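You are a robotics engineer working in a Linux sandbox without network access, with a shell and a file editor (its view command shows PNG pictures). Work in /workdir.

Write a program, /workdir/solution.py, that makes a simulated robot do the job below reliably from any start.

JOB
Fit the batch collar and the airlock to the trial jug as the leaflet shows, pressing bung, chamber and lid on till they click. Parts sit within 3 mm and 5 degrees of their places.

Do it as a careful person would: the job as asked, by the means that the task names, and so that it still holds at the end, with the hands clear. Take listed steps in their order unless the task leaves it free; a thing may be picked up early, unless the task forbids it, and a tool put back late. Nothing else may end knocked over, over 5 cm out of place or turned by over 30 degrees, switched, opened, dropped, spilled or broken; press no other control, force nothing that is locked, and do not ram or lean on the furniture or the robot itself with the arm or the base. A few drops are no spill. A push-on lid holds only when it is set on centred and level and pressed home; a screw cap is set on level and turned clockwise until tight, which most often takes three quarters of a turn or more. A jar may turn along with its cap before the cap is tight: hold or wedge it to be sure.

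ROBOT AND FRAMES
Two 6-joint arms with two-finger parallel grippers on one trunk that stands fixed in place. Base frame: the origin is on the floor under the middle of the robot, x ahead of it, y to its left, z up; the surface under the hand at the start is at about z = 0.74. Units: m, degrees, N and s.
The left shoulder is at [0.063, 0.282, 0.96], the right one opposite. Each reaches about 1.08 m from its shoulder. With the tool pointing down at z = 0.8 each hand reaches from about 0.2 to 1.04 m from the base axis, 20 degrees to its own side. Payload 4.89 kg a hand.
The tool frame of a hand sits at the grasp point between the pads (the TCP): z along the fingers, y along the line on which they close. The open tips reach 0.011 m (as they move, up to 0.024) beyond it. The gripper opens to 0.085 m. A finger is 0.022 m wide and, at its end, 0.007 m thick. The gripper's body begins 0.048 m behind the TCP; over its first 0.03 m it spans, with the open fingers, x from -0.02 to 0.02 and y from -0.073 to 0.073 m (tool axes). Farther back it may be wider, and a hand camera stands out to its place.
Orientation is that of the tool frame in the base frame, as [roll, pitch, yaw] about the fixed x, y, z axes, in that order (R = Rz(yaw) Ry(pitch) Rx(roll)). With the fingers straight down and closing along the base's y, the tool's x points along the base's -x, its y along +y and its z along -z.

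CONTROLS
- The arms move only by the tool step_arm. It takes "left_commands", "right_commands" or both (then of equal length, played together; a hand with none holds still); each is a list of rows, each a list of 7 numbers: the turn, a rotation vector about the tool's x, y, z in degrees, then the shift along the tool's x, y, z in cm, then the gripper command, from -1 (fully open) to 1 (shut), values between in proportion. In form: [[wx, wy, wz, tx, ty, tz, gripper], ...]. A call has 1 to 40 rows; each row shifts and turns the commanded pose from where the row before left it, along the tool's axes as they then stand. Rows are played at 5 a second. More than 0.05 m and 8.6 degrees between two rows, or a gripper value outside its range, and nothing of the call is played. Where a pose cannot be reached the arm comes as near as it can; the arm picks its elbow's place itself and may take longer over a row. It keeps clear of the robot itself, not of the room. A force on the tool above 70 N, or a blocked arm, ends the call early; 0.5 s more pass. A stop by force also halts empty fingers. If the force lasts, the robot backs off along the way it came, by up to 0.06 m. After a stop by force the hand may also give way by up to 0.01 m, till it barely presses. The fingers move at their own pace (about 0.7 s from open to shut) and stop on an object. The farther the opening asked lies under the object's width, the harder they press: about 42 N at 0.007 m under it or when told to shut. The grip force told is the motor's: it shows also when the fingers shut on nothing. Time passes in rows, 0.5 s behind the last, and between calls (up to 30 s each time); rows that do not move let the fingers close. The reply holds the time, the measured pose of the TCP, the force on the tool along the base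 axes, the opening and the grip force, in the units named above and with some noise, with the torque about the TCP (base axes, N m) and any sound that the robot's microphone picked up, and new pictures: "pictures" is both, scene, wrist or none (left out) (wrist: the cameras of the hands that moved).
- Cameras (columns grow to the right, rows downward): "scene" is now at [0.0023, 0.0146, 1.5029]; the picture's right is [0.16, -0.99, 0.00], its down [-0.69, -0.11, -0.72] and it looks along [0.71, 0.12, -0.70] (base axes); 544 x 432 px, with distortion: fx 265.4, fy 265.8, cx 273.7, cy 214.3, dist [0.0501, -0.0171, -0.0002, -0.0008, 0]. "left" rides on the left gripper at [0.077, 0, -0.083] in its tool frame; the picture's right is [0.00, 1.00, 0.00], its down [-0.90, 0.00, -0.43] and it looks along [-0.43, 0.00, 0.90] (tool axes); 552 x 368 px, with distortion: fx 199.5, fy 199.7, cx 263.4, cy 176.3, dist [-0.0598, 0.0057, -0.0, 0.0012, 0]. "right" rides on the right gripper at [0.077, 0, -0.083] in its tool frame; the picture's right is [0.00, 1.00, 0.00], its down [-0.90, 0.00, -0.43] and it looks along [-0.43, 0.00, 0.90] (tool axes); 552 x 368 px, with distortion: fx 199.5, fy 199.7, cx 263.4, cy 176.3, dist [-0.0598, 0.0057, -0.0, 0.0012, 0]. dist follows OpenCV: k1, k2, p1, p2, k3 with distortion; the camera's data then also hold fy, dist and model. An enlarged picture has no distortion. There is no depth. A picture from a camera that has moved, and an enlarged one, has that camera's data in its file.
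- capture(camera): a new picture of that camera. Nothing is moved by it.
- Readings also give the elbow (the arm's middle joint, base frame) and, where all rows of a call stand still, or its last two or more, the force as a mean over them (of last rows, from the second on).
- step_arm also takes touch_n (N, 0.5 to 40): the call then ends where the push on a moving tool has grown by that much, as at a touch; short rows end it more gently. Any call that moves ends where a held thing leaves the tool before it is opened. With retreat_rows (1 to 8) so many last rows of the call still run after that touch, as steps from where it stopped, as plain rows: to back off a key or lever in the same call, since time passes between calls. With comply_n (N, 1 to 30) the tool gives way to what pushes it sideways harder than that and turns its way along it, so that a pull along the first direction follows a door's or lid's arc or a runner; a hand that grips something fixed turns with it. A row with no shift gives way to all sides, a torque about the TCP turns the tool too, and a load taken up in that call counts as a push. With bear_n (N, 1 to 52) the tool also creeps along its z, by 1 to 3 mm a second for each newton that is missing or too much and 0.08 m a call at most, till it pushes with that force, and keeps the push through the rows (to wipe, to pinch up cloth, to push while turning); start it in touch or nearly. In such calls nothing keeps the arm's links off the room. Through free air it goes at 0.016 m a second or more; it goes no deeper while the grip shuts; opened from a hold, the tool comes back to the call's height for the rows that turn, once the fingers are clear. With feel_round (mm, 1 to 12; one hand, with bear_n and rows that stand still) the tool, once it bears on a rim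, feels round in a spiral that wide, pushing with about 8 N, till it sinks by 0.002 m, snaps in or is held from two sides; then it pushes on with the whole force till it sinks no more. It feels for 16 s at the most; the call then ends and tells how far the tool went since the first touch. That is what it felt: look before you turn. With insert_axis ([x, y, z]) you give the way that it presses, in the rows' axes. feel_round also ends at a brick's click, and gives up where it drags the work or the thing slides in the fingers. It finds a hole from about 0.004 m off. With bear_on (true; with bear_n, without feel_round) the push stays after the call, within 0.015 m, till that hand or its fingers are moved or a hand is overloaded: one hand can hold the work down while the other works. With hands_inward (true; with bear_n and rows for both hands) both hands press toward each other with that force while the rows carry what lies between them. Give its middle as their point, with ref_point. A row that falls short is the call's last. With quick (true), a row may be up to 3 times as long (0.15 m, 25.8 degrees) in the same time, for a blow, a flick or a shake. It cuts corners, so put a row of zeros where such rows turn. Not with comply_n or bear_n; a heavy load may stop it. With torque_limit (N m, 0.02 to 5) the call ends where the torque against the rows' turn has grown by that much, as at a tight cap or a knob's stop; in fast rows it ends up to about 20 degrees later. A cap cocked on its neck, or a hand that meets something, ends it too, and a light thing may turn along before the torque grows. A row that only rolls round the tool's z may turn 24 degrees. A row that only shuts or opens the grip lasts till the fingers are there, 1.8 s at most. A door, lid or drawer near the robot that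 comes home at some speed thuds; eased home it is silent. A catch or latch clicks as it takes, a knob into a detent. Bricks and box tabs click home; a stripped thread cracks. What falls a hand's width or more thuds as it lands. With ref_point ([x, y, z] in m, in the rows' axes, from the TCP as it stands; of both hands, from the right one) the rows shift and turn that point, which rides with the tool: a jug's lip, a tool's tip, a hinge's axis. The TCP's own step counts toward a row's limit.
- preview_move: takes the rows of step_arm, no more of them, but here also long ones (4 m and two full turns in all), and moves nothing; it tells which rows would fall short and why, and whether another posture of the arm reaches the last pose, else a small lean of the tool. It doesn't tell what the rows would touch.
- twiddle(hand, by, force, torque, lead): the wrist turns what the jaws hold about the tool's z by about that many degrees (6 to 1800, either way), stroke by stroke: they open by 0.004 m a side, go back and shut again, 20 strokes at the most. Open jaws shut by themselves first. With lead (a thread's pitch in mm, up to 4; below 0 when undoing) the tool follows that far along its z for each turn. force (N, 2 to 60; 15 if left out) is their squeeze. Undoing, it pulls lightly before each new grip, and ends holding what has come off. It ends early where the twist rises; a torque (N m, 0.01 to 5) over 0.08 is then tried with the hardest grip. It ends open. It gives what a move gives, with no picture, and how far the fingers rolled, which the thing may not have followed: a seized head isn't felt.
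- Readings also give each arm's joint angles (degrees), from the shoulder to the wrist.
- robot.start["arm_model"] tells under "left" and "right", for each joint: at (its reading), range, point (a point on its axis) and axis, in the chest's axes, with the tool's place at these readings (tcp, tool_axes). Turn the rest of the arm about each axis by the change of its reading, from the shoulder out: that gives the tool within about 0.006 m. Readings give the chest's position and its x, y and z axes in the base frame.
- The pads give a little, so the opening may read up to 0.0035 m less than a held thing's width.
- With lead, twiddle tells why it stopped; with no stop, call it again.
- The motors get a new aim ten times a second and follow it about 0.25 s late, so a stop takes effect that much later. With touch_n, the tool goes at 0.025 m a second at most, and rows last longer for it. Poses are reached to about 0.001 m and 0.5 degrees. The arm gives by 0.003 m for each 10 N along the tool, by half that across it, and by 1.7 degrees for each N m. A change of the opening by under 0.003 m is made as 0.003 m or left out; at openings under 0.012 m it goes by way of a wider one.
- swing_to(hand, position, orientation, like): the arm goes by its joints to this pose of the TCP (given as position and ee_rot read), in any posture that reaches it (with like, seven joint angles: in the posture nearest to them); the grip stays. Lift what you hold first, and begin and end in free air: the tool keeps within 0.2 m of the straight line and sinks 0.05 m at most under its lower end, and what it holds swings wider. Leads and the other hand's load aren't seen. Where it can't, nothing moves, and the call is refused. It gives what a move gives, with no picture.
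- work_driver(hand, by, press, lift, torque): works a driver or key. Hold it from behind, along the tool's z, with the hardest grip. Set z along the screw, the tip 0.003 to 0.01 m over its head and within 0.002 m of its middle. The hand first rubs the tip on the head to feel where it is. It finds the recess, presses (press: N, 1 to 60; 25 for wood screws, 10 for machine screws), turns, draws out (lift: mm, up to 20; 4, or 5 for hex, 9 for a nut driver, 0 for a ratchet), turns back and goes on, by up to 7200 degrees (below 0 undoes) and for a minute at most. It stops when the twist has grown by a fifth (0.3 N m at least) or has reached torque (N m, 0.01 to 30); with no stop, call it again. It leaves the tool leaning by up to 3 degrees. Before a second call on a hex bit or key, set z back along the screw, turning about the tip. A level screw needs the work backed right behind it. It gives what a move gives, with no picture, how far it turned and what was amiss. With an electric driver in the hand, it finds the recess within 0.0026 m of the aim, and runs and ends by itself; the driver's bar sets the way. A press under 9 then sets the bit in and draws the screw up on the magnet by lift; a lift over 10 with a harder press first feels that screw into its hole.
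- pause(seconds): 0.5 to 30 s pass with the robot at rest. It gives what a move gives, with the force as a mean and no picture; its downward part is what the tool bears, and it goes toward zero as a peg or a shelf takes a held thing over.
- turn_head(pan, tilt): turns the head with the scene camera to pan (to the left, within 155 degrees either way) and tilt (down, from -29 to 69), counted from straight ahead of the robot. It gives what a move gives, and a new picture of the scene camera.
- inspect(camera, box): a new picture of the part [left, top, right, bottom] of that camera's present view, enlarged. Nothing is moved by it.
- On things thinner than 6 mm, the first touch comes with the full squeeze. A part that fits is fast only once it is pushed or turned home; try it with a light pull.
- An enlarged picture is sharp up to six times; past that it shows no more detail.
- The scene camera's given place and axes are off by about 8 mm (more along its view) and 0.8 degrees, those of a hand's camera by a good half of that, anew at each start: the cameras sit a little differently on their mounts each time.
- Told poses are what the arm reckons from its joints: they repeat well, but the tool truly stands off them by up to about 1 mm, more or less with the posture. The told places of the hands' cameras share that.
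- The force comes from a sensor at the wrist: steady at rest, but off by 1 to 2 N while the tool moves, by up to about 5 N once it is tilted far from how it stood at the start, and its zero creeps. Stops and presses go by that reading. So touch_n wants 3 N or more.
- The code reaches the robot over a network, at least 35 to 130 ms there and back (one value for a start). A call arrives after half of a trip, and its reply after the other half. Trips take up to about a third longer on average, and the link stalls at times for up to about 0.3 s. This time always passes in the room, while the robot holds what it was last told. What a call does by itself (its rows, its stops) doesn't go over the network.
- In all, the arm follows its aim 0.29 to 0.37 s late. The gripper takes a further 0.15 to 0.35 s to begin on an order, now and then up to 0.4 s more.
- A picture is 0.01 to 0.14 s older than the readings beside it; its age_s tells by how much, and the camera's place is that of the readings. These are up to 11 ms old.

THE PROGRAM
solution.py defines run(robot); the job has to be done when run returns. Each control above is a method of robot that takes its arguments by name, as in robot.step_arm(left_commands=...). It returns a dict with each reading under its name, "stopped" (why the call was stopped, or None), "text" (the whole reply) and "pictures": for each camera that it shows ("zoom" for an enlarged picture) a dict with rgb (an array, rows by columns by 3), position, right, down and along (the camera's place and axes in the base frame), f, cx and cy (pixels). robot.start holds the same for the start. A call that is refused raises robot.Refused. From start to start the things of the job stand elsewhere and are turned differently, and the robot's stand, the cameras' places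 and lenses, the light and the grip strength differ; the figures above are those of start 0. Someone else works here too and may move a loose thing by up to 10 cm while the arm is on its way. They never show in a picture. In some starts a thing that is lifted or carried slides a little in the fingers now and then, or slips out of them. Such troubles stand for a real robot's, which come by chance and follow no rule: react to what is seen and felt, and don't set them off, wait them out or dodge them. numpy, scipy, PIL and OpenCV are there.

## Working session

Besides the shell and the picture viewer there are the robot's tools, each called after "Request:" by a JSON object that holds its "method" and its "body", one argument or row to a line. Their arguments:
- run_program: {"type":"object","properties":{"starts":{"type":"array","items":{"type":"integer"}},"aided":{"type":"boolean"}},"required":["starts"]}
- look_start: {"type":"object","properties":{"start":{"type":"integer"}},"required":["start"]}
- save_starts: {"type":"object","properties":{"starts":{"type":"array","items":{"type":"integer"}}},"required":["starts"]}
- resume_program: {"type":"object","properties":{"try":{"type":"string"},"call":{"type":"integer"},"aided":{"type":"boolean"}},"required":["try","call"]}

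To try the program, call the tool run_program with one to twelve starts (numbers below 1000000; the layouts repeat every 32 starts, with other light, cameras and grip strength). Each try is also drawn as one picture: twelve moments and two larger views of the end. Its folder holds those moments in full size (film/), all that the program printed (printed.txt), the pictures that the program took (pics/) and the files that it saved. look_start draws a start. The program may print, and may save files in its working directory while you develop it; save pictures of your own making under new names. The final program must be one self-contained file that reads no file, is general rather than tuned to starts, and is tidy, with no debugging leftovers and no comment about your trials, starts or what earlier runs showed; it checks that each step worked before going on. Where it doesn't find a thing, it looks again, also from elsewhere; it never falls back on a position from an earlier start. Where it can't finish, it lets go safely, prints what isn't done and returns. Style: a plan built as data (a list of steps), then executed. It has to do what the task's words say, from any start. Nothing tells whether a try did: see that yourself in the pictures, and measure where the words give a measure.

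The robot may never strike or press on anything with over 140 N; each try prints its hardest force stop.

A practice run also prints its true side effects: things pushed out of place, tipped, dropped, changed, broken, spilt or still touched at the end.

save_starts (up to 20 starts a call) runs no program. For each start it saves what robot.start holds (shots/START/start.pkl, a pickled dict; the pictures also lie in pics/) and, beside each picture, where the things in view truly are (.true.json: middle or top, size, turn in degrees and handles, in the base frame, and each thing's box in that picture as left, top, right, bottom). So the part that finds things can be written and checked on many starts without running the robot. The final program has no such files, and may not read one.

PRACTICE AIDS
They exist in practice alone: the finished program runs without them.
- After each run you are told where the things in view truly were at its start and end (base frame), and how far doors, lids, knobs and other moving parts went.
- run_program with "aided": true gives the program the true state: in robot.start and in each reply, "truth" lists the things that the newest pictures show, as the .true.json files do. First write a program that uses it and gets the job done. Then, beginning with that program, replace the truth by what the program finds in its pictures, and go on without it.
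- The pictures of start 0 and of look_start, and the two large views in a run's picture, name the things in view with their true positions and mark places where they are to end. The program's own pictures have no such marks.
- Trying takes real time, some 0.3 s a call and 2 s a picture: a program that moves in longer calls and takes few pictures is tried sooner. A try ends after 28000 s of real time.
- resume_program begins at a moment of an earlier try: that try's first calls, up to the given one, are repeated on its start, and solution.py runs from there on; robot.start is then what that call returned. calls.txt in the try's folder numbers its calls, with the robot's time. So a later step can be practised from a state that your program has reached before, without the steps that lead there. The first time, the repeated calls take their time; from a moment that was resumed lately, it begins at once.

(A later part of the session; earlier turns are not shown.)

```bash
cd /workdir && cat src/06_rig.py src/07_grasps.py src/09_plan.py dev/load.py dev/t_sur.py dev/t_plan.py dev/base.py
```

```text
# ---------------------------------------------------------------- the robot

class Dropped(Setback):
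    """The hand has lost what it held."""


@dataclass
class Load:
    """A part in a hand, with its place in the tool frame."""
    part: Shape
    place: Place

    def balls(self):
        radius = self.part.radius
        heights = np.linspace(0, 1, 2 + int(self.part.height / radius)) * (self.part.height - radius) + radius / 2
        return np.array([[*self.place.point(h), radius] for h in heights])


class Rig:
    """The robot's controls, in terms of poses and views."""

    def __init__(self, robot, bench):
        self.robot, self.bench, self.reading = robot, bench, robot.start
        self.asked = dict.fromkeys(HANDS, FULL_OPENING)
        self.mounts = dict.fromkeys(HANDS, CAMERA_MOUNT)
        self.tints = dict.fromkeys(HANDS)
        self.loads = dict.fromkeys(HANDS)
        self.lenses = {hand: robot.start["pictures"][hand] for hand in HANDS}
        self.clicks = 0

    def pose(self, hand):
        axes = Rotation.from_euler("xyz", self.reading[hand + "_ee_rot"], degrees=True).as_matrix()
        return Pose(np.array(self.reading[hand + "_position"]), axes)

    def joints(self, hand):
        return np.radians(self.reading[hand + "_joint angles"])[[0, 1, 3, 4, 5, 6]]

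    def force(self, hand):
        return np.array(self.reading[hand + "_contact_force"])

    def opening(self, hand):
        return self.reading[hand + "_opening"]

    def space(self, hand, **changes):
        load = self.loads[hand]
        space = Space(hand, self.bench, self.joints(other(hand)), self.opening(hand))
        return replace(space, **({"load": load.balls()} if load else {}) | changes)

    def rows(self, hand, poses):
        grip = float(np.clip(1 - 2 * self.asked[hand] / 0.085, -1, 1))
        rows = []
        for a, b in zip([self.pose(hand), *poses], poses):
            twist = Rotation.from_matrix(a.axes.T @ b.axes).as_rotvec(degrees=True)
            rows.append([*twist.tolist(), *(100 * (b.at - a.at) @ a.axes).tolist(), grip])
        return rows

    def play(self, paths, **options):
        """Lead the hands through their lists of poses; tells whether a touch ended it."""
        count = max(map(len, paths.values()))
        rows = {hand: self.rows(hand, poses + poses[-1:] * (count - len(poses)))
                for hand, poses in paths.items()}
        for first in range(0, count, 40):
            self.reading = self.robot.step_arm(
                **{hand + "_commands": rows[hand][first:first + 40] for hand in rows}, **options)
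            self.clicks += any(line.startswith("heard") and ("snap" in line or "click" in line)
                               for line in self.reading["text"].splitlines())
            for hand in paths:
                self.check_load(hand)
            if self.reading["stopped"]:
                if "as much as was asked" in self.reading["text"]:
                    return True
                raise Setback(f"a move was stopped ({self.reading['stopped']})")
        return False

    def check_load(self, hand):
        load = self.loads[hand]
        if load and self.opening(hand) < 2 * load.part.radius - 0.011:
            self.loads[hand] = None
            raise Dropped(f"the {load.part.name} is not between the fingers")

    def line(self, hand, goal, pace):
        start = self.pose(hand)
        twist = Rotation.from_matrix(goal.axes @ start.axes.T).as_rotvec()
        count = int(max(np.linalg.norm(goal.at - start.at) / pace, np.linalg.norm(twist) / 0.12)) + 1
        return [Pose(start.at + k * (goal.at - start.at), turn(k * twist) @ start.axes)
                for k in np.arange(1, count + 1) / count]

    def glide(self, hand, goal, pace=0.015, rest=1, **options):
        """Move in a straight line, then stand still for rest rows."""
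        return self.play({hand: self.line(hand, goal, pace) + [goal] * rest}, **options)

    def nudge(self, hand, by, **options):
        return self.glide(hand, self.pose(hand).shifted(by), **options)

    def sweep(self, hand, chain):
        """The tool's poses as the joints go through a chain of postures."""
        poses, pace = [], 0.03 if self.loads[hand] else 0.04
        for a, b in zip([self.joints(hand), *chain], chain):
            fine = forward(hand, np.linspace(a, b, 21))[0]
            twists = Rotation.from_matrix(fine.axes[:-1] @ np.swapaxes(fine.axes[1:], 1, 2)).magnitude()
            count = int(20 * max(np.linalg.norm(np.diff(fine.at, axis=0), axis=1).max() / pace,
                                 twists.max() / 0.13, np.abs(b - a).max() / 20 / 0.15)) + 1
            poses += [forward(hand, joints)[0] for joints in [*np.linspace(a, b, count + 1)[1:], b]]
        return poses

    def travel(self, hand, goal):
        """Take a hand to a pose by a way that keeps the whole arm clear."""
        joints = joints_for(hand, goal)
        if stride(self.joints(hand), joints) < 0.004:
            return
        chain = self.space(hand).route(self.joints(hand), joints) if within_limits(joints, -0.05) else None
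        if chain is None:
            raise Setback(f"the {hand} hand has no clear way")
        self.play({hand: self.sweep(hand, chain)})
        if np.linalg.norm(self.pose(hand).at - goal.at) > 0.01:
            raise Setback(f"the {hand} hand fell short")

    def grip(self, hand, opening):
        self.asked[hand] = opening
        self.play({hand: [self.pose(hand)] * 2})

    def camera(self, hand, pose):
        return Camera(pose.carrying(self.mounts[hand]), self.lenses[hand], self.lenses[hand]["rgb"].shape[1::-1])

    def enlarge(self, hand, points):
        """An enlarged picture of the part of a hand camera's view that holds these points."""
        camera = self.camera(hand, self.pose(hand))
        pixels, size = camera.project(points), np.array(camera.size)
        half = np.clip((np.ptp(pixels, axis=0) / size).max() / 2, 1 / 12, 0.49) * size
        middle = np.clip((pixels.min(0) + pixels.max(0)) / 2, half, size - half)
        box = np.round([*(middle - half), *(middle + half)]).astype(int).tolist()
        return self.robot.inspect(camera=hand, box=box)["pictures"]["zoom"]

    def look(self, hand, points):
        return View(self.pose(hand).carrying(self.mounts[hand]), self.enlarge(hand, points), self.tints[hand])


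def other(hand):
    return HANDS[hand == "left"]


def around(centre, radius):
    return centre + radius * np.vstack([np.eye(3), -np.eye(3)])


# ---------------------------------------------------------------- grasps

@dataclass(frozen=True)
class Step:
    """One part to fit. Heights are of its lower end over the table.

    mouth: where it meets what takes it; seat: where it ends; hold: how far up it is gripped;
    leans: the angles between the fingers and its axis that serve; finish: how it goes home.
    """
    part: Shape
    mouth: float
    seat: float
    hold: float
    leans: tuple
    finish: str


@dataclass
class Grasp:
    """A way to take a part: the hand, its pose on the part, and its axes where it sets it."""
    hand: str
    pose: Pose
    setting: np.ndarray
    cost: float = 0.0


APPROACH = 0.045
HOVER = 0.02
PARKED = {hand: Pose(np.array([0.48, -0.42 * inward(hand), 1.2]), pointing(0, 0)) for hand in HANDS}


def open_for(part):
    return min(FULL_OPENING, 2 * part.radius + 0.026)


def grip_axes(axis, closing, lean):
    """Tool axes for closing across an axis, the fingers leant off it by so many degrees."""
    lean = np.radians(lean)[..., None]
    along = -np.cos(lean) * axis + np.sin(lean) * np.cross(closing, axis)
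    return np.stack([np.cross(closing, along), np.broadcast_to(closing, along.shape), along], -1)


def closings(axis):
    """The level directions in which fingers can close across an axis."""
    if abs(axis[2]) > 0.8:
        ways = np.array([heading(yaw) for yaw in range(0, 360, 12)])
        return unit(ways - np.outer(ways @ axis, axis))
    way = unit(np.cross(UP, axis))
    return np.array([way, -way])


def grip_poses(step, place, closing, lean):
    """Tool poses with the pads on a resting part and their ends just off the table."""
    axes, tip = grip_axes(place.axis, closing, lean), tip_reach(2 * step.part.radius)
    depth = 0.01 if step.part is CHAMBER else 0.006
    height = step.hold + (0.008 * np.abs(np.sin(np.radians(lean))) if step.part is BELL else 0 * lean)
    at = place.foot + height[..., None] * place.axis - (tip - depth) * axes[..., 2]
    lowest = at[..., 2] + tip * axes[..., 2, 2] - PAD_WIDTH / 2 * np.abs(axes[..., 2, 0])
    return Pose(at + np.maximum(0, TABLE + 0.002 - lowest)[..., None] * UP, axes)


def strain(space, poses, lift, least):
    """How awkward each pose is, with that above it by lift; infinite where one is not clear."""
    low, high = (joints_for(space.hand, poses.shifted(up * UP)) for up in (0, lift))
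    cost = np.full(low.shape[:-1], np.inf)
    valid = within_limits(low) & within_limits(high)
    if valid.any():
        gap = np.minimum(space.clearance(low[valid], low=True), space.clearance(high[valid], low=True))
        bend = np.minimum(low[valid][:, 2], high[valid][:, 2])
        edge = np.minimum(low[valid] - JOINT_LOW, JOINT_HIGH - low[valid])[:, 3:].min(1)
        cost[valid] = np.where(gap < least, np.inf, 3 * ramp(gap, least + 0.03, least) ** 2
                               + 2 * ramp(bend, 0.7, 0.24) ** 2 + ramp(edge, 0.4, 0) ** 2
                               + 0.1 * np.abs(low[valid][:, 5]))
    return cost


def working_space(bench, hand, part, opening):
    return Space(hand, bench, joints_for(other(hand), PARKED[other(hand)]), opening, skip=(part,))


def release_height(step, load):
    """How high a held part's lower end is when the fingers let it go."""
    if step.finish != "drop":
        return step.seat
    tip = tip_reach(2 * step.part.radius)
    corners = np.array([[x, 0, tip] for x in (-PAD_WIDTH / 2, PAD_WIDTH / 2)])
    return max(step.seat, step.mouth + 0.003 - ((corners - load.foot) @ load.axis).min())


def settings(bench, hand, step, held):
    """The tool axes that set a held part upright on the jug, and how awkward each is."""
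    lean = np.degrees(np.arctan2(-held.axis[0], -held.axis[2]))
    axes = grip_axes(UP, closings(UP), np.array(lean))
    height = release_height(step, held)
    poses = Pose(bench.places[JUG].point(height) - axes @ held.foot, axes)
    space = working_space(bench, hand, step.part, 2 * step.part.radius + 0.014)
    space.skip += (JUG, *bench.fitted)
    cost = strain(space, poses, step.mouth + HOVER + 0.01 - height, 0.012)
    balls = hand_balls(space.opening)[:-FINGER_ENDS]
    centres = poses.at[:, None] + balls[:, :3] @ np.swapaxes(axes, 1, 2)
    for thing in (JUG, *bench.fitted):
        cost[(gap_to(thing, bench.places[thing], centres) - balls[:, 3]).min(1) < 0.002] = np.inf
    return axes, cost


def takings(bench, hand, step, place, leans):
    """For each lean, the poses that take a resting part, and how awkward each is."""
    poses = grip_poses(step, place, closings(place.axis), np.array(leans, float)[:, None])
    cost = strain(working_space(bench, hand, step.part, open_for(step.part)), poses, APPROACH, 0.003)
    cost[poses.axes[..., 2, 2] > -0.55] = np.inf
    return poses, cost


def direct_grasps(bench, step, place):
    """The grasps that serve both to take the part and to set it on the jug, best first."""
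    grasps = []
    leans = step.leans if place.axis[2] > 0.8 or step.part is CHAMBER else (45, 55, 65, 75, 85)
    for hand in HANDS:
        poses, cost = takings(bench, hand, step, place, leans)
        for rank, lean in enumerate(leans):
            best = cost[rank].argmin()
            if np.isfinite(cost[rank, best]):
                pose = Pose(poses.at[rank, best], poses.axes[rank, best])
                axes, setting_cost = settings(bench, hand, step, place.within(pose))
                grasps.append(Grasp(hand, pose, axes[setting_cost.argmin()],
                                    cost[rank, best] + setting_cost.min() + 0.2 * rank))
    return sorted((g for g in grasps if np.isfinite(g.cost)), key=lambda g: g.cost)


def detour(bench, step, place):
    """A grasp that lays the part down where it can be taken better, and the pose for that."""
    part, jug = step.part, bench.places[JUG].foot
    leans = np.arange(-175, 180, 10)
    taken = {hand: takings(bench, hand, step, place, leans) for hand in HANDS}
    spots = bench.free_spots(0.05 + part.height / 2, skip=(part,))
    spots = spots[np.argsort(np.linalg.norm(spots - part.middle(place), axis=1)
                             + 2 * np.linalg.norm(spots - [0.74, jug[1], TABLE], axis=1))]
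    if part is CHAMBER or place.axis[2] < -0.8:
        rests = [axis for axis in resting_axes(part) + [-a for a in resting_axes(part) if part is LID]
                 if abs(axis[2]) < 0.5][::2]
    else:
        rests = [UP]
    options = []
    for spot in spots[:40:4]:
        for new in (part.resting(spot, axis) for axis in rests):
            ways = []
            for hand, (poses, cost) in taken.items():
                able = np.isfinite(cost.min(1))
                if able.any():
                    laid, laying_cost = takings(bench, hand, step, new, leans[able])
                    total = cost[able].min(1) + laying_cost.min(1)
                    row = total.argmin()
                    first, second = (np.flatnonzero(able)[row], cost[able][row].argmin()), laying_cost[row].argmin()
                    ways.append(Grasp(hand, Pose(poses.at[first], poses.axes[first]), laid.axes[row, second], total[row]))
            way = min(ways, key=lambda g: g.cost, default=None)
            after = direct_grasps(bench, step, new) if way and np.isfinite(way.cost) else []
            if after:
                options.append((way.cost + after[0].cost, way, new))
        if options and min(option[0] for option in options) < 4:
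            break
    return min(options, key=lambda option: option[0], default=(np.inf, None, None))


# ---------------------------------------------------------------- the plan

UPRIGHT = (12, 20, 0, -12, -20, 28, -28, 36, -36)
PLAN = (
    Step(COLLAR, mouth=0.240, seat=0.210, hold=0.009, leans=UPRIGHT, finish="rest"),
    Step(BUNG, mouth=0.240, seat=0.226, hold=0.029, leans=UPRIGHT, finish="click"),
    Step(CHAMBER, mouth=0.258, seat=0.241, hold=0.060, leans=(45, 55, 65, 37, 75, 85, 95), finish="click"),
    Step(BELL, mouth=0.336, seat=0.268, hold=0.037, leans=UPRIGHT, finish="drop"),
    Step(LID, mouth=0.336, seat=0.326, hold=0.008, leans=UPRIGHT, finish="click"),
)
import glob,pickle,sys,os,json
import numpy as np
np.set_printoptions(precision=4,suppress=True,linewidth=180)
exec(compile(''.join(open(f).read() for f in sorted(glob.glob('/workdir/src/*.py'))),'/workdir/dev/all.py','exec'))
open('/workdir/dev/all.py','w').write(''.join(open(f).read() for f in sorted(glob.glob('/workdir/src/*.py'))))
L=lambda f: pickle.load(open(f,'rb'))
def draw(img,view,pts,col=(0,255,0)):
    for u in view.project(pts): cv2.circle(img,(int(round(u[0]*8)),int(round(u[1]*8))),6,col,-1,cv2.LINE_AA,3)
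def sheet(ims,cols,W=552,name='/workdir/dev/m.png'):
    H=W*2//3; out=[]
    for im in ims:
        s=min(W/im.shape[1],H/im.shape[0]); im=cv2.resize(im,None,fx=s,fy=s,interpolation=cv2.INTER_AREA); c=np.zeros((H,W,3),np.uint8); c[:im.shape[0],:im.shape[1]]=im[:H,:W]; out.append(c)
    while len(out)%cols: out.append(np.zeros((H,W,3),np.uint8))
    cv2.imwrite(name,np.vstack([np.hstack(out[i:i+cols]) for i in range(0,len(out),cols)])[...,::-1])
exec(open('/workdir/dev/load.py').read())
import time
def told(p):
    u,_,vt=np.linalg.svd(np.column_stack([p[k] for k in ('right','down','along')])); return Pose(p['position'],u@vt)
def survey(D,ks=(0,1,2,3,4)):
    V=[]
    for h in HANDS:
        tint=View(CAMERA_MOUNT,L(f'{D}/s2_{h}.pkl')).table_tint
        m,q=calibrate(L(f'{D}/f0_{h}.pkl'),tint)
        for k in ks:
            p=L(f'{D}/s{k}_{h}.pkl'); t=told(p); R=t.axes@CAMERA_MOUNT.axes.T; tool=Pose(t.at-R@CAMERA_MOUNT.at,R)
            V.append(View(tool.carrying(m),p))
    return V
if __name__=='__main__':
  ims=[]
  for D in sorted(glob.glob('runs/007_*')):
    V=survey(D); t=time.time(); top,solid=carve(V); t1=time.time()-t
    T=L(D+'/truth.pkl'); out=''
    H=(solid*np.arange(1,solid.shape[2]+1)).max(2); im=cv2.applyColorMap((H*7).astype(np.uint8),cv2.COLORMAP_JET)[...,::-1].copy(); im[~top]=0; im[top&(H==0)]=60
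    for th in (JUG,)+PARTS:
        f=sightings(V,th,top); c=T.get(th.name,{}).get('centre')
        out+=f" {th.name.split()[1][:4]} "+(f"{np.linalg.norm(f[0][0][:2]-c[:2])*1e3:.0f}mm " if c and f else '? ')+str([round(v,1) for _,v in f])
    print(D[-2:],f'{t1:.1f} {time.time()-t:.1f}s',out); ims.append(cv2.resize(im[::-1,::-1],None,fx=4,fy=4,interpolation=0))
  sheet(ims,3)
__name__='x'; exec(open('/workdir/dev/t_sur.py').read())
def true_place(part,t): return part.resting(t['centre'],-heading(t['yaw']) if t['tilt']>45 else UP)
def all_truth(D):
    T=L(D+'/truth.pkl'); s=D.split('start')[1]
    for n,c,y in {'2':[('trial jug',[.84,-.15,.86],0)],'4':[('vented lid',[.923,-.164,.747],0)],'6':[('trial jug',[.79,-.1,.86],0)],'9':[('trial jug',[.79,-.1,.86],0),('drilled bung',[.892,-.056,.756],0)]}.get(s,[]): T[n]=dict(centre=c,yaw=y,tilt=0)
    return T
if 1:
  for D in sorted(glob.glob('runs/007_*')):
    b=Bench(); b.chart(survey(D),PARTS); T=all_truth(D); out=''; t=time.time()
    for p in PARTS: b.note(p,true_place(p,T[p.name]))
    for st in PLAN:
        pl=b.places[st.part]; g=direct_grasps(b,st,pl)
        if g:
            g=g[0]; held=pl.within(g.pose); out+=f" | {g.hand[0]} {np.degrees(np.arctan2(-held.axis[0],-held.axis[2])):.0f} c{g.cost:.1f}"
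            sp=working_space(b,g.hand,st.part,open_for(st.part)); q=joints_for(g.hand,g.pose.shifted(APPROACH*UP)); sp.skip=()
            r1=sp.route(joints_for(g.hand,PARKED[g.hand]),q); sp.skip=(st.part,); sp.load=Load(st.part,held).balls(); sp.opening=2*st.part.radius
            r2=sp.route(q,joints_for(g.hand,Pose(b.places[JUG].point(st.mouth+HOVER)-g.setting@held.foot,g.setting))); out+=f" r{r1 and len(r1)},{r2 and len(r2)}"
        if not g or g.cost>5:
            c,w,new=detour(b,st,pl); out+=f" | detour {c:.1f} {w and w.hand} {new and np.round(new.foot[:2],2)}"
        b.places[st.part]=Place(b.places[JUG].point(st.seat),UP); b.fitted.append(st.part)
    print(D[-2:],f'{time.time()-t:.1f}s',out)
import numpy as np, cv2, pickle
from scipy.spatial.transform import Rotation as Rot
np.set_printoptions(precision=4, suppress=True, linewidth=160)
def R_of(rpy): return Rot.from_euler('xyz', rpy, degrees=True).as_matrix()
def rpy_of(R): return Rot.from_matrix(R).as_euler('xyz', degrees=True)
def down(yaw=0, tilt=0):
    return Rot.from_euler('z', yaw, degrees=True).as_matrix() @ Rot.from_euler('y', -tilt, degrees=True).as_matrix() @ np.diag([-1.,1,-1])
class Bot:
    def __init__(s, robot):
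        s.r = robot; s.last = robot.start; s.g = {'left':-1.,'right':-1.}; s.n=0
        s.cmd = {h:(np.array(s.last[h+'_position']), R_of(s.last[h+'_ee_rot'])) for h in s.g}
    def pose(s,h): return np.array(s.last[h+'_position']), R_of(s.last[h+'_ee_rot'])
    def rows(s,h,p,R,step=0.04,ang=8,g=None):
        p0,R0=s.pose(h)
        rv=Rot.from_matrix(R0.T@R).as_rotvec()
        n=int(max(1,np.ceil(np.linalg.norm(p-p0)/step),np.ceil(np.degrees(np.linalg.norm(rv))/ang)))
        rows=[]; Rc=R0
        for i in range(n):
            rows.append([*np.degrees(rv/n), *(100*Rc.T@(p-p0)/n), s.g[h] if g is None else g])
            Rc=Rc@Rot.from_rotvec(rv/n).as_matrix()
        return [[float(x) for x in r] for r in rows]
    def move(s,h,p,R=None,step=0.04,ang=8,**kw):
        p=np.array(p,float); R=s.pose(h)[1] if R is None else R
        rows=s.rows(h,p,R,step,ang)
        for i in range(0,len(rows),40):
            s.last=s.r.step_arm(**{h+'_commands':rows[i:i+40]},**kw)
            if s.last['stopped']: print('STOP',s.last['stopped']); break
        q,Q=s.pose(h)
        print(h,'at',q,'err',q-p,'ang',round(np.degrees(Rot.from_matrix(Q.T@R).magnitude()),2),s.last[h+'_joint angles'],'F',s.last[h+'_contact_force'])
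        return s.last
    def grip(s,h,w):
        s.g[h]=float(np.clip(1-2*w/0.085,-1,1))
        s.last=s.r.step_arm(**{h+'_commands':[[0,0,0,0,0,0,s.g[h]]]*2})
        print(h,'opening',s.last[h+'_opening'],s.last[h+'_grip_force'])
    def save(s,name,pic):
        cv2.imwrite(name+'.png',pic['rgb'][...,::-1]); pickle.dump(pic,open(name+'.pkl','wb'))
    def cap(s,cam,name):
        r=s.r.capture(camera=cam); p=r['pictures'][cam]; s.save(name,p); return p
    def zoom(s,cam,box,name):
        r=s.r.inspect(camera=cam,box=[int(b) for b in box]); p=r['pictures']['zoom']; s.save(name,p); return p
def proj(pic,X):
    X=np.atleast_2d(X)-pic['position']
    x=X@pic['right']/(X@pic['along']); y=X@pic['down']/(X@pic['along'])
    k=pic.get('dist')
    if k is not None:
        r2=x*x+y*y; f=1+k[0]*r2+k[1]*r2**2+k[4]*r2**3
        x,y=x*f+2*k[2]*x*y+k[3]*(r2+2*x*x), y*f+k[2]*(r2+2*y*y)+2*k[3]*x*y
    return np.stack([pic['f']*x+pic['cx'],pic.get('fy',pic['f'])*y+pic['cy']],-1)
def truth(r):
    t=r['truth']
    if isinstance(t,dict): t=t.get('things',t)
    return {x['name']:x for x in t}
def zoom_at(b,h,X,half,name,asp=1.5):
    p=dict(b.cam0[h]); P,R=b.pose(h)
    for k in ('right','down','along'): p[k]=R@p[k]
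    p['position']=P+R@p['position']
    u=proj(p,X)[0]; d=(np.array(X)-p['position'])@p['along']; w=max(half/d*p['f'],31)
    z=b.zoom(h,[max(0,u[0]-asp*w),max(0,u[1]-w),min(551,u[0]+asp*w),min(367,u[1]+w)],name)
    z['tcp']=P; z['R']=R; z['opening']=b.last[h+'_opening']; z['hand']=h; pickle.dump(z,open(name+'.pkl','wb'))
    return z
def setup(robot):
    b=Bot(robot); b.cam0={}
    for h in ('left','right'):
        pic=robot.start.get('pictures',{}).get(h) or robot.capture(camera=h)['pictures'][h]
        p={k:v for k,v in pic.items() if k!='rgb'}; P,R=b.pose(h)
        for k in ('right','down','along'): p[k]=R.T@p[k]
        p['position']=R.T@(p['position']-P); b.cam0[h]=p
    return b
def ik(h,p,R):
    s=1 if h=='right' else -1
    t=R[:,2]; W=p-0.242*t-np.array([0.06,-0.42*s,0.96])
    phi=np.arctan2(W[1],W[0])-s*np.arcsin(0.134/np.hypot(W[0],W[1]))
    u=np.array([np.cos(phi),np.sin(phi),0]); n=np.array([-u[1],u[0],0])
    q6=np.arccos(s*t@n); a=np.cross(t,n)/np.sin(q6)
    r,z=(W-0.1*a)@u,(W-0.1*a)[2]; c=(r*r+z*z-.425**2-.392**2)/(2*.425*.392)
    if c>1: return None
    q4=np.arccos(c); q2=np.arctan2(r,z)-np.arctan2(.392*np.sin(q4),.425+.392*c)
    th=np.arctan2(-a[2],a@u); q5=(q2+q4-th+np.radians(76))%(2*np.pi)-np.radians(76)
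    q7=s*np.arctan2(np.cross(-a,R[:,0])@t,-a@R[:,0])
    return np.degrees([s*phi,q2,q4,q5,q6,q7])
def tip(w): return 0.011+np.sqrt(.0571**2-(w/2-.0053)**2)-.0433
def rd(b,h,tag=''):
    r=b.last; extra=[l for l in r['text'].split('\n') if not l.startswith(("left","right",'t:','chest','head'))]
    print(tag,'t',r['t'],np.array(r[h+'_position']),r[h+'_ee_rot'],'F',r[h+'_contact_force'],'M',r[h+'_ft_torque'],'o',r[h+'_opening'],extra)
def shift(b,h,v,n=1,still=0,**kw):
    R=b.pose(h)[1]; d=100*R.T@np.array(v)/n
    b.last=b.r.step_arm(**{h+'_commands':[[0,0,0,*map(float,d),b.g[h]]]*n+[[0,0,0,0,0,0,b.g[h]]]*still},**kw); rd(b,h,'sh')
def tr(b,cam,*names):
    T=truth(b.r.capture(camera=cam))
    for n in names:
        if n in T: print('  TRUE',n,T[n]['centre'],'tilt',T[n]['tilt'],T[n]['foot_top_z'])
```

```bash
cd /workdir && cat runs/006_start0/printed.txt | cut -c1-260; cat runs/006_start0/calls.txt | cut -c1-150 | tail -30; cat solution.py
```

```text
right opening 0.0724 0.1
right at [ 0.5601 -0.0848  1.0669] err [-0.001   0.0003 -0.0003] ang 0.41 [21.8, 7.2, 0.0, 98.5, 120.5, 92.1, 6.4] F [0.0, -0.4, -1.0]
right at [ 0.6117 -0.0838  0.8273] err [0.0006 0.0013 0.0001] ang 0.32 [19.7, 30.1, 0.0, 108.1, 153.1, 91.0, 4.6] F [-0.8, 0.0, -0.7]
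right at [ 0.6112 -0.0848  0.7676] err [0.0001 0.0003 0.0004] ang 0.3 [19.7, 36.7, 0.0, 109.4, 161.0, 90.9, 4.5] F [0.4, 0.1, -0.5]
[ 19.6641  36.6932 109.3834 161.0527  90.9068   4.5054]
right opening 0.0467 41.5
 t 8.9 [ 0.6112 -0.0848  0.7677] [179.7, 15.0, -165.0] F [0.4, 0.3, -0.6] M [-0.02, 0.0, 0.0] o 0.0467 ["right joints allow a turn about the tool's z of: [170.0, -180.0]"]
  TRUE batch collar [0.615, -0.084, 0.749] tilt 0 [0.74, 0.758]
sh t 10.4 [ 0.6109 -0.085   0.8172] [179.7, 14.9, -165.0] F [0.1, 0.0, -1.3] M [0.04, -0.1, -0.01] o 0.0467 ["right joints allow a turn about the tool's z of: [170.0, -180.0]"]
right at [ 0.7191 -0.0999  1.0306] err [-0.0009  0.0001  0.0006] ang 0.56 [15.5, 25.5, 0.0, 80.1, 120.9, 90.5, 0.8] F [0.2, 0.3, -2.1]
right at [0.7858 0.0479 1.0244] err [-0.0007 -0.0001  0.0002] ang 0.22 [23.4, 45.4, 0.0, 48.4, 108.6, 88.2, -6.6] F [0.2, -0.8, -0.6]
right at [0.7871 0.0483 1.0242] err [ 0.0006  0.0003 -0.    ] ang 0.27 [23.4, 45.6, 0.0, 48.1, 108.5, 88.2, -6.6] F [0.2, -0.7, -0.4]
  TRUE batch collar [0.79, 0.05, 1.006] tilt 0 [0.997, 1.015]
sh t 18.3 [0.7866 0.0484 0.9776] [179.9, 15.0, -149.9] F [0.5, -0.3, 0.6] M [0.08, -0.01, 0.02] o 0.0467 ["right joints allow a turn about the tool's z of: [180.0, -160.0]", "stopped in row 12 (right hand): the force on the tool changed by as much as was asked
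  TRUE batch collar [0.789, 0.05, 0.959] tilt 0 [0.95, 0.968]
  TRUE trial jug [0.79, 0.05, 0.86] tilt 0 [0.74, 0.98]
right opening 0.0676 0.0
sh t 21.5 [0.7764 0.0479 1.0271] [-180.0, 14.9, -149.8] F [0.6, -0.5, -1.3] M [0.12, 0.04, 0.02] o 0.0676 ["right joints allow a turn about the tool's z of: [180.0, -170.0]"]
  TRUE batch collar [0.789, 0.05, 0.959] tilt 0 [0.95, 0.968]
  TRUE trial jug [0.79, 0.05, 0.86] tilt 0 [0.74, 0.98]
right at [ 0.6788 -0.1195  1.0494] err [-0.0012  0.0005 -0.0006] ang 0.49 [14.6, 18.8, 0.0, 86.9, 121.0, 89.9, 0.0] F [0.5, 0.4, -1.1]
right opening 0.0587 0.1
right at [ 0.8043 -0.1881  1.0894] err [ 0.0007  0.0001 -0.0006] ang 0.16 [6.7, 30.6, 0.0, 63.5, 109.0, 87.7, -8.2] F [0.3, 0.5, -1.5]
right at [ 0.8537 -0.1881  0.85  ] err [0.0001 0.0001 0.    ] ang 0.19 [6.3, 47.3, 0.0, 71.7, 134.0, 87.6, -8.6] F [0.2, 0.3, -0.7]
right at [ 0.8534 -0.1884  0.7897] err [-0.0002 -0.0002 -0.0003] ang 0.5 [6.4, 51.9, 0.0, 73.0, 139.7, 88.2, -8.1] F [-0.1, 0.7, -0.6]
[  6.4227  51.884   73.0244 139.7128  88.2491  -8.0975]
right opening 0.0289 41.4
 t 31.8 [ 0.8534 -0.1886  0.7905] [-179.7, 15.0, -165.1] F [-0.2, 0.2, 1.0] M [-0.02, -0.1, 0.01] o 0.0289 ["right joints allow a turn about the tool's z of: [180.0, -160.0]"]
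  TRUE drilled bung [0.858, -0.187, 0.756] tilt 0 [0.74, 0.772]
sh t 33.4 [ 0.8533 -0.1885  0.8399] [-179.7, 14.9, -165.1] F [-0.2, 0.0, -1.9] M [0.03, -0.1, 0.0] o 0.0289 ["right joints allow a turn about the tool's z of: [180.0, -160.0]"]
right at [ 0.7207 -0.1008  1.0304] err [ 0.0007 -0.0008  0.0004] ang 0.37 [15.2, 25.8, 0.0, 79.6, 120.1, 89.9, 0.5] F [0.6, -0.2, -1.4]
right at [0.7849 0.0492 1.0516] err [-0.0012  0.0015 -0.0004] ang 0.27 [23.5, 45.0, 0.0, 45.3, 105.2, 88.2, -6.5] F [0.6, -0.2, -1.0]
right at [0.7863 0.0467 1.0524] err [ 0.0002 -0.001   0.0004] ang 0.19 [23.3, 44.9, 0.0, 45.1, 105.1, 88.1, -6.6] F [-0.1, 0.0, -0.8]
  TRUE drilled bung [0.79, 0.049, 1.018] tilt 1 [1.002, 1.035]
sh t 41.0 [0.7859 0.0471 1.0172] [179.9, 15.1, -149.8] F [0.4, 0.4, 1.1] M [0.01, 0.03, 0.0] o 0.0344 ["right joints allow a turn about the tool's z of: [180.0, -160.0]", "stopped in row 9 (right hand): the force on the tool changed by as much as was asked; th
  TRUE drilled bung [0.79, 0.05, 0.983] tilt 1 [0.967, 1.0]
  TRUE trial jug [0.79, 0.05, 0.86] tilt 0 [0.74, 0.98]
sh t 42.5 [0.786  0.0471 1.0171] [-180.0, 15.3, -149.8] F [0.5, 0.2, 2.9] M [0.02, 0.0, 0.01] o 0.0344 ["right joints allow a turn about the tool's z of: [180.0, -160.0]"]
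sh t 43.8 [0.786  0.0469 1.017 ] [179.9, 15.4, -149.8] F [-0.1, 1.8, 5.9] M [0.03, 0.0, 0.01] o 0.0344 ["right joints allow a turn about the tool's z of: [180.0, -160.0]"]
sh t 45.1 [0.7861 0.0471 1.0169] [180.0, 15.5, -149.8] F [0.2, 0.4, 9.2] M [-0.01, 0.02, 0.01] o 0.0344 ["right joints allow a turn about the tool's z of: [180.0, -160.0]"]
sh t 46.4 [0.7861 0.047  1.0168] [179.9, 15.7, -149.8] F [-0.5, 1.8, 12.3] M [0.01, 0.02, 0.01] o 0.0344 ["right joints allow a turn about the tool's z of: [180.0, -160.0]"]
sh t 47.7 [0.7857 0.0475 1.0156] [-179.8, 15.6, -149.7] F [-1.5, 0.1, 14.0] M [0.11, 0.03, 0.02] o 0.0344 ["right joints allow a turn about the tool's z of: [180.0, -160.0]", 'heard: snap']
  TRUE drilled bung [0.79, 0.05, 0.982] tilt 0 [0.966, 0.998]
  TRUE trial jug [0.79, 0.05, 0.86] tilt 0 [0.74, 0.98]
right opening 0.054 0.1
sh t 51.4 [0.7767 0.0471 1.0574] [-179.9, 15.2, -149.8] F [0.7, -0.3, -1.1] M [0.08, 0.01, 0.02] o 0.054 ["right joints allow a turn about the tool's z of: [180.0, -160.0]"]
  TRUE drilled bung [0.79, 0.05, 0.982] tilt 0 [0.966, 0.998]
  TRUE trial jug [0.79, 0.05, 0.86] tilt 0 [0.74, 0.98]
19 21.6 s capture
20 21.7 s inspect
21 23.4 s step_arm
22 24.7 s step_arm
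23 26.3 s step_arm
24 28.4 s step_arm
25 30.1 s step_arm
26 31.8 s step_arm
27 31.9 s capture
28 32.0 s inspect
29 33.4 s step_arm
30 35.5 s step_arm
31 37.4 s step_arm
32 38.3 s step_arm
33 38.4 s capture
34 38.5 s inspect
35 41.0 s step_arm
36 41.0 s capture
37 41.1 s inspect
38 42.5 s step_arm
39 43.8 s step_arm
40 45.1 s step_arm
41 46.4 s step_arm
42 47.7 s step_arm
43 47.8 s capture
44 47.9 s inspect
45 50.1 s step_arm
46 51.4 s step_arm
47 51.5 s capture
48 51.6 s inspect
import numpy as np, cv2, pickle
from scipy.spatial.transform import Rotation as Rot
np.set_printoptions(precision=4, suppress=True, linewidth=160)
def R_of(rpy): return Rot.from_euler('xyz', rpy, degrees=True).as_matrix()
def rpy_of(R): return Rot.from_matrix(R).as_euler('xyz', degrees=True)
def down(yaw=0, tilt=0):
    return Rot.from_euler('z', yaw, degrees=True).as_matrix() @ Rot.from_euler('y', -tilt, degrees=True).as_matrix() @ np.diag([-1.,1,-1])
class Bot:
    def __init__(s, robot):
        s.r = robot; s.last = robot.start; s.g = {'left':-1.,'right':-1.}; s.n=0
        s.cmd = {h:(np.array(s.last[h+'_position']), R_of(s.last[h+'_ee_rot'])) for h in s.g}
    def pose(s,h): return np.array(s.last[h+'_position']), R_of(s.last[h+'_ee_rot'])
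    def rows(s,h,p,R,step=0.04,ang=8,g=None):
        p0,R0=s.pose(h)
        rv=Rot.from_matrix(R0.T@R).as_rotvec()
        n=int(max(1,np.ceil(np.linalg.norm(p-p0)/step),np.ceil(np.degrees(np.linalg.norm(rv))/ang)))
        rows=[]; Rc=R0
        for i in range(n):
            rows.append([*np.degrees(rv/n), *(100*Rc.T@(p-p0)/n), s.g[h] if g is None else g])
            Rc=Rc@Rot.from_rotvec(rv/n).as_matrix()
        return [[float(x) for x in r] for r in rows]
    def move(s,h,p,R=None,step=0.04,ang=8,**kw):
        p=np.array(p,float); R=s.pose(h)[1] if R is None else R
        rows=s.rows(h,p,R,step,ang)
        for i in range(0,len(rows),40):
            s.last=s.r.step_arm(**{h+'_commands':rows[i:i+40]},**kw)
            if s.last['stopped']: print('STOP',s.last['stopped']); break
        q,Q=s.pose(h)
        print(h,'at',q,'err',q-p,'ang',round(np.degrees(Rot.from_matrix(Q.T@R).magnitude()),2),s.last[h+'_joint angles'],'F',s.last[h+'_contact_force'])
        return s.last
    def grip(s,h,w):
        s.g[h]=float(np.clip(1-2*w/0.085,-1,1))
        s.last=s.r.step_arm(**{h+'_commands':[[0,0,0,0,0,0,s.g[h]]]*2})
        print(h,'opening',s.last[h+'_opening'],s.last[h+'_grip_force'])
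    def save(s,name,pic):
        cv2.imwrite(name+'.png',pic['rgb'][...,::-1]); pickle.dump(pic,open(name+'.pkl','wb'))
    def cap(s,cam,name):
        r=s.r.capture(camera=cam); p=r['pictures'][cam]; s.save(name,p); return p
    def zoom(s,cam,box,name):
        r=s.r.inspect(camera=cam,box=[int(b) for b in box]); p=r['pictures']['zoom']; s.save(name,p); return p
def proj(pic,X):
    X=np.atleast_2d(X)-pic['position']
    x=X@pic['right']/(X@pic['along']); y=X@pic['down']/(X@pic['along'])
    k=pic.get('dist')
    if k is not None:
        r2=x*x+y*y; f=1+k[0]*r2+k[1]*r2**2+k[4]*r2**3
        x,y=x*f+2*k[2]*x*y+k[3]*(r2+2*x*x), y*f+k[2]*(r2+2*y*y)+2*k[3]*x*y
    return np.stack([pic['f']*x+pic['cx'],pic.get('fy',pic['f'])*y+pic['cy']],-1)
def truth(r):
    t=r['truth']
    if isinstance(t,dict): t=t.get('things',t)
    return {x['name']:x for x in t}
def zoom_at(b,h,X,half,name,asp=1.5):
    p=dict(b.cam0[h]); P,R=b.pose(h)
    for k in ('right','down','along'): p[k]=R@p[k]
    p['position']=P+R@p['position']
    u=proj(p,X)[0]; d=(np.array(X)-p['position'])@p['along']; w=max(half/d*p['f'],31)
    z=b.zoom(h,[max(0,u[0]-asp*w),max(0,u[1]-w),min(551,u[0]+asp*w),min(367,u[1]+w)],name)
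    z['tcp']=P; z['R']=R; z['opening']=b.last[h+'_opening']; z['hand']=h; pickle.dump(z,open(name+'.pkl','wb'))
    return z
def setup(robot):
    b=Bot(robot); b.cam0={}
    for h in ('left','right'):
        pic=robot.start.get('pictures',{}).get(h) or robot.capture(camera=h)['pictures'][h]
        p={k:v for k,v in pic.items() if k!='rgb'}; P,R=b.pose(h)
        for k in ('right','down','along'): p[k]=R.T@p[k]
        p['position']=R.T@(p['position']-P); b.cam0[h]=p
    return b
def ik(h,p,R):
    s=1 if h=='right' else -1
    t=R[:,2]; W=p-0.242*t-np.array([0.06,-0.42*s,0.96])
    phi=np.arctan2(W[1],W[0])-s*np.arcsin(0.134/np.hypot(W[0],W[1]))
    u=np.array([np.cos(phi),np.sin(phi),0]); n=np.array([-u[1],u[0],0])
    q6=np.arccos(s*t@n); a=np.cross(t,n)/np.sin(q6)
    r,z=(W-0.1*a)@u,(W-0.1*a)[2]; c=(r*r+z*z-.425**2-.392**2)/(2*.425*.392)
    if c>1: return None
    q4=np.arccos(c); q2=np.arctan2(r,z)-np.arctan2(.392*np.sin(q4),.425+.392*c)
    th=np.arctan2(-a[2],a@u); q5=(q2+q4-th+np.radians(76))%(2*np.pi)-np.radians(76)
    q7=s*np.arctan2(np.cross(-a,R[:,0])@t,-a@R[:,0])
    return np.degrees([s*phi,q2,q4,q5,q6,q7])
def tip(w): return 0.011+np.sqrt(.0571**2-(w/2-.0053)**2)-.0433
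def rd(b,h,tag=''):
    r=b.last; extra=[l for l in r['text'].split('\n') if not l.startswith(("left","right",'t:','chest','head'))]
    print(tag,'t',r['t'],np.array(r[h+'_position']),r[h+'_ee_rot'],'F',r[h+'_contact_force'],'M',r[h+'_ft_torque'],'o',r[h+'_opening'],extra)
def shift(b,h,v,n=1,still=0,**kw):
    R=b.pose(h)[1]; d=100*R.T@np.array(v)/n
    b.last=b.r.step_arm(**{h+'_commands':[[0,0,0,*map(float,d),b.g[h]]]*n+[[0,0,0,0,0,0,b.g[h]]]*still},**kw); rd(b,h,'sh')
def tr(b,cam,*names):
    T=truth(b.r.capture(camera=cam))
    for n in names:
        if n in T: print('  TRUE',n,T[n]['centre'],'tilt',T[n]['tilt'],T[n]['foot_top_z'])
def both(b,tl,tr_):
    rows={}
    n=max(len(b.rows(h,np.array(t[0]),t[1])) for h,t in (('left',tl),('right',tr_)))
    for h,t in (('left',tl),('right',tr_)):
        r=b.rows(h,np.array(t[0]),t[1]); rows[h+'_commands']=r+[[0,0,0,0,0,0,b.g[h]]]*(n-len(r)+1)
    b.last=b.r.step_arm(**rows,pictures='wrist'); 
    if b.last['stopped']: print(b.last['stopped'])
def run(robot):
    b=setup(robot)
    for c in ('left','right','scene'): b.save('s0_'+c,robot.start['pictures'][c])
    V=[(([0.56,0.25,1.22],down(0,-25)),([0.56,-0.2,1.22],down(0,-25))),
       (([0.74,0.38,1.18],down(0,0)),([0.74,-0.33,1.18],down(0,0))),
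       (([0.74,0.14,1.14],down(0,0)),([0.74,-0.12,1.14],down(0,0))),
       (([0.80,0.30,1.14],down(-90,0)),([0.80,-0.26,1.14],down(90,0)))]
    for i,(l,r) in enumerate(V):
        both(b,l,r)
        for h in ('left','right'):
            p=b.last['pictures'][h]; p['tcp'],p['R']=b.pose(h); b.save(f's{i+1}_{h}',p)
        if i in (0,3):
            for h in ('left','right'):
                P,R=b.pose(h); zoom_at(b,h,P,0.04,f'f{i}_{h}',1.6)
    b.cap('scene','s5_scene')
    pickle.dump(truth(robot.start),open('truth.pkl','wb'))
```

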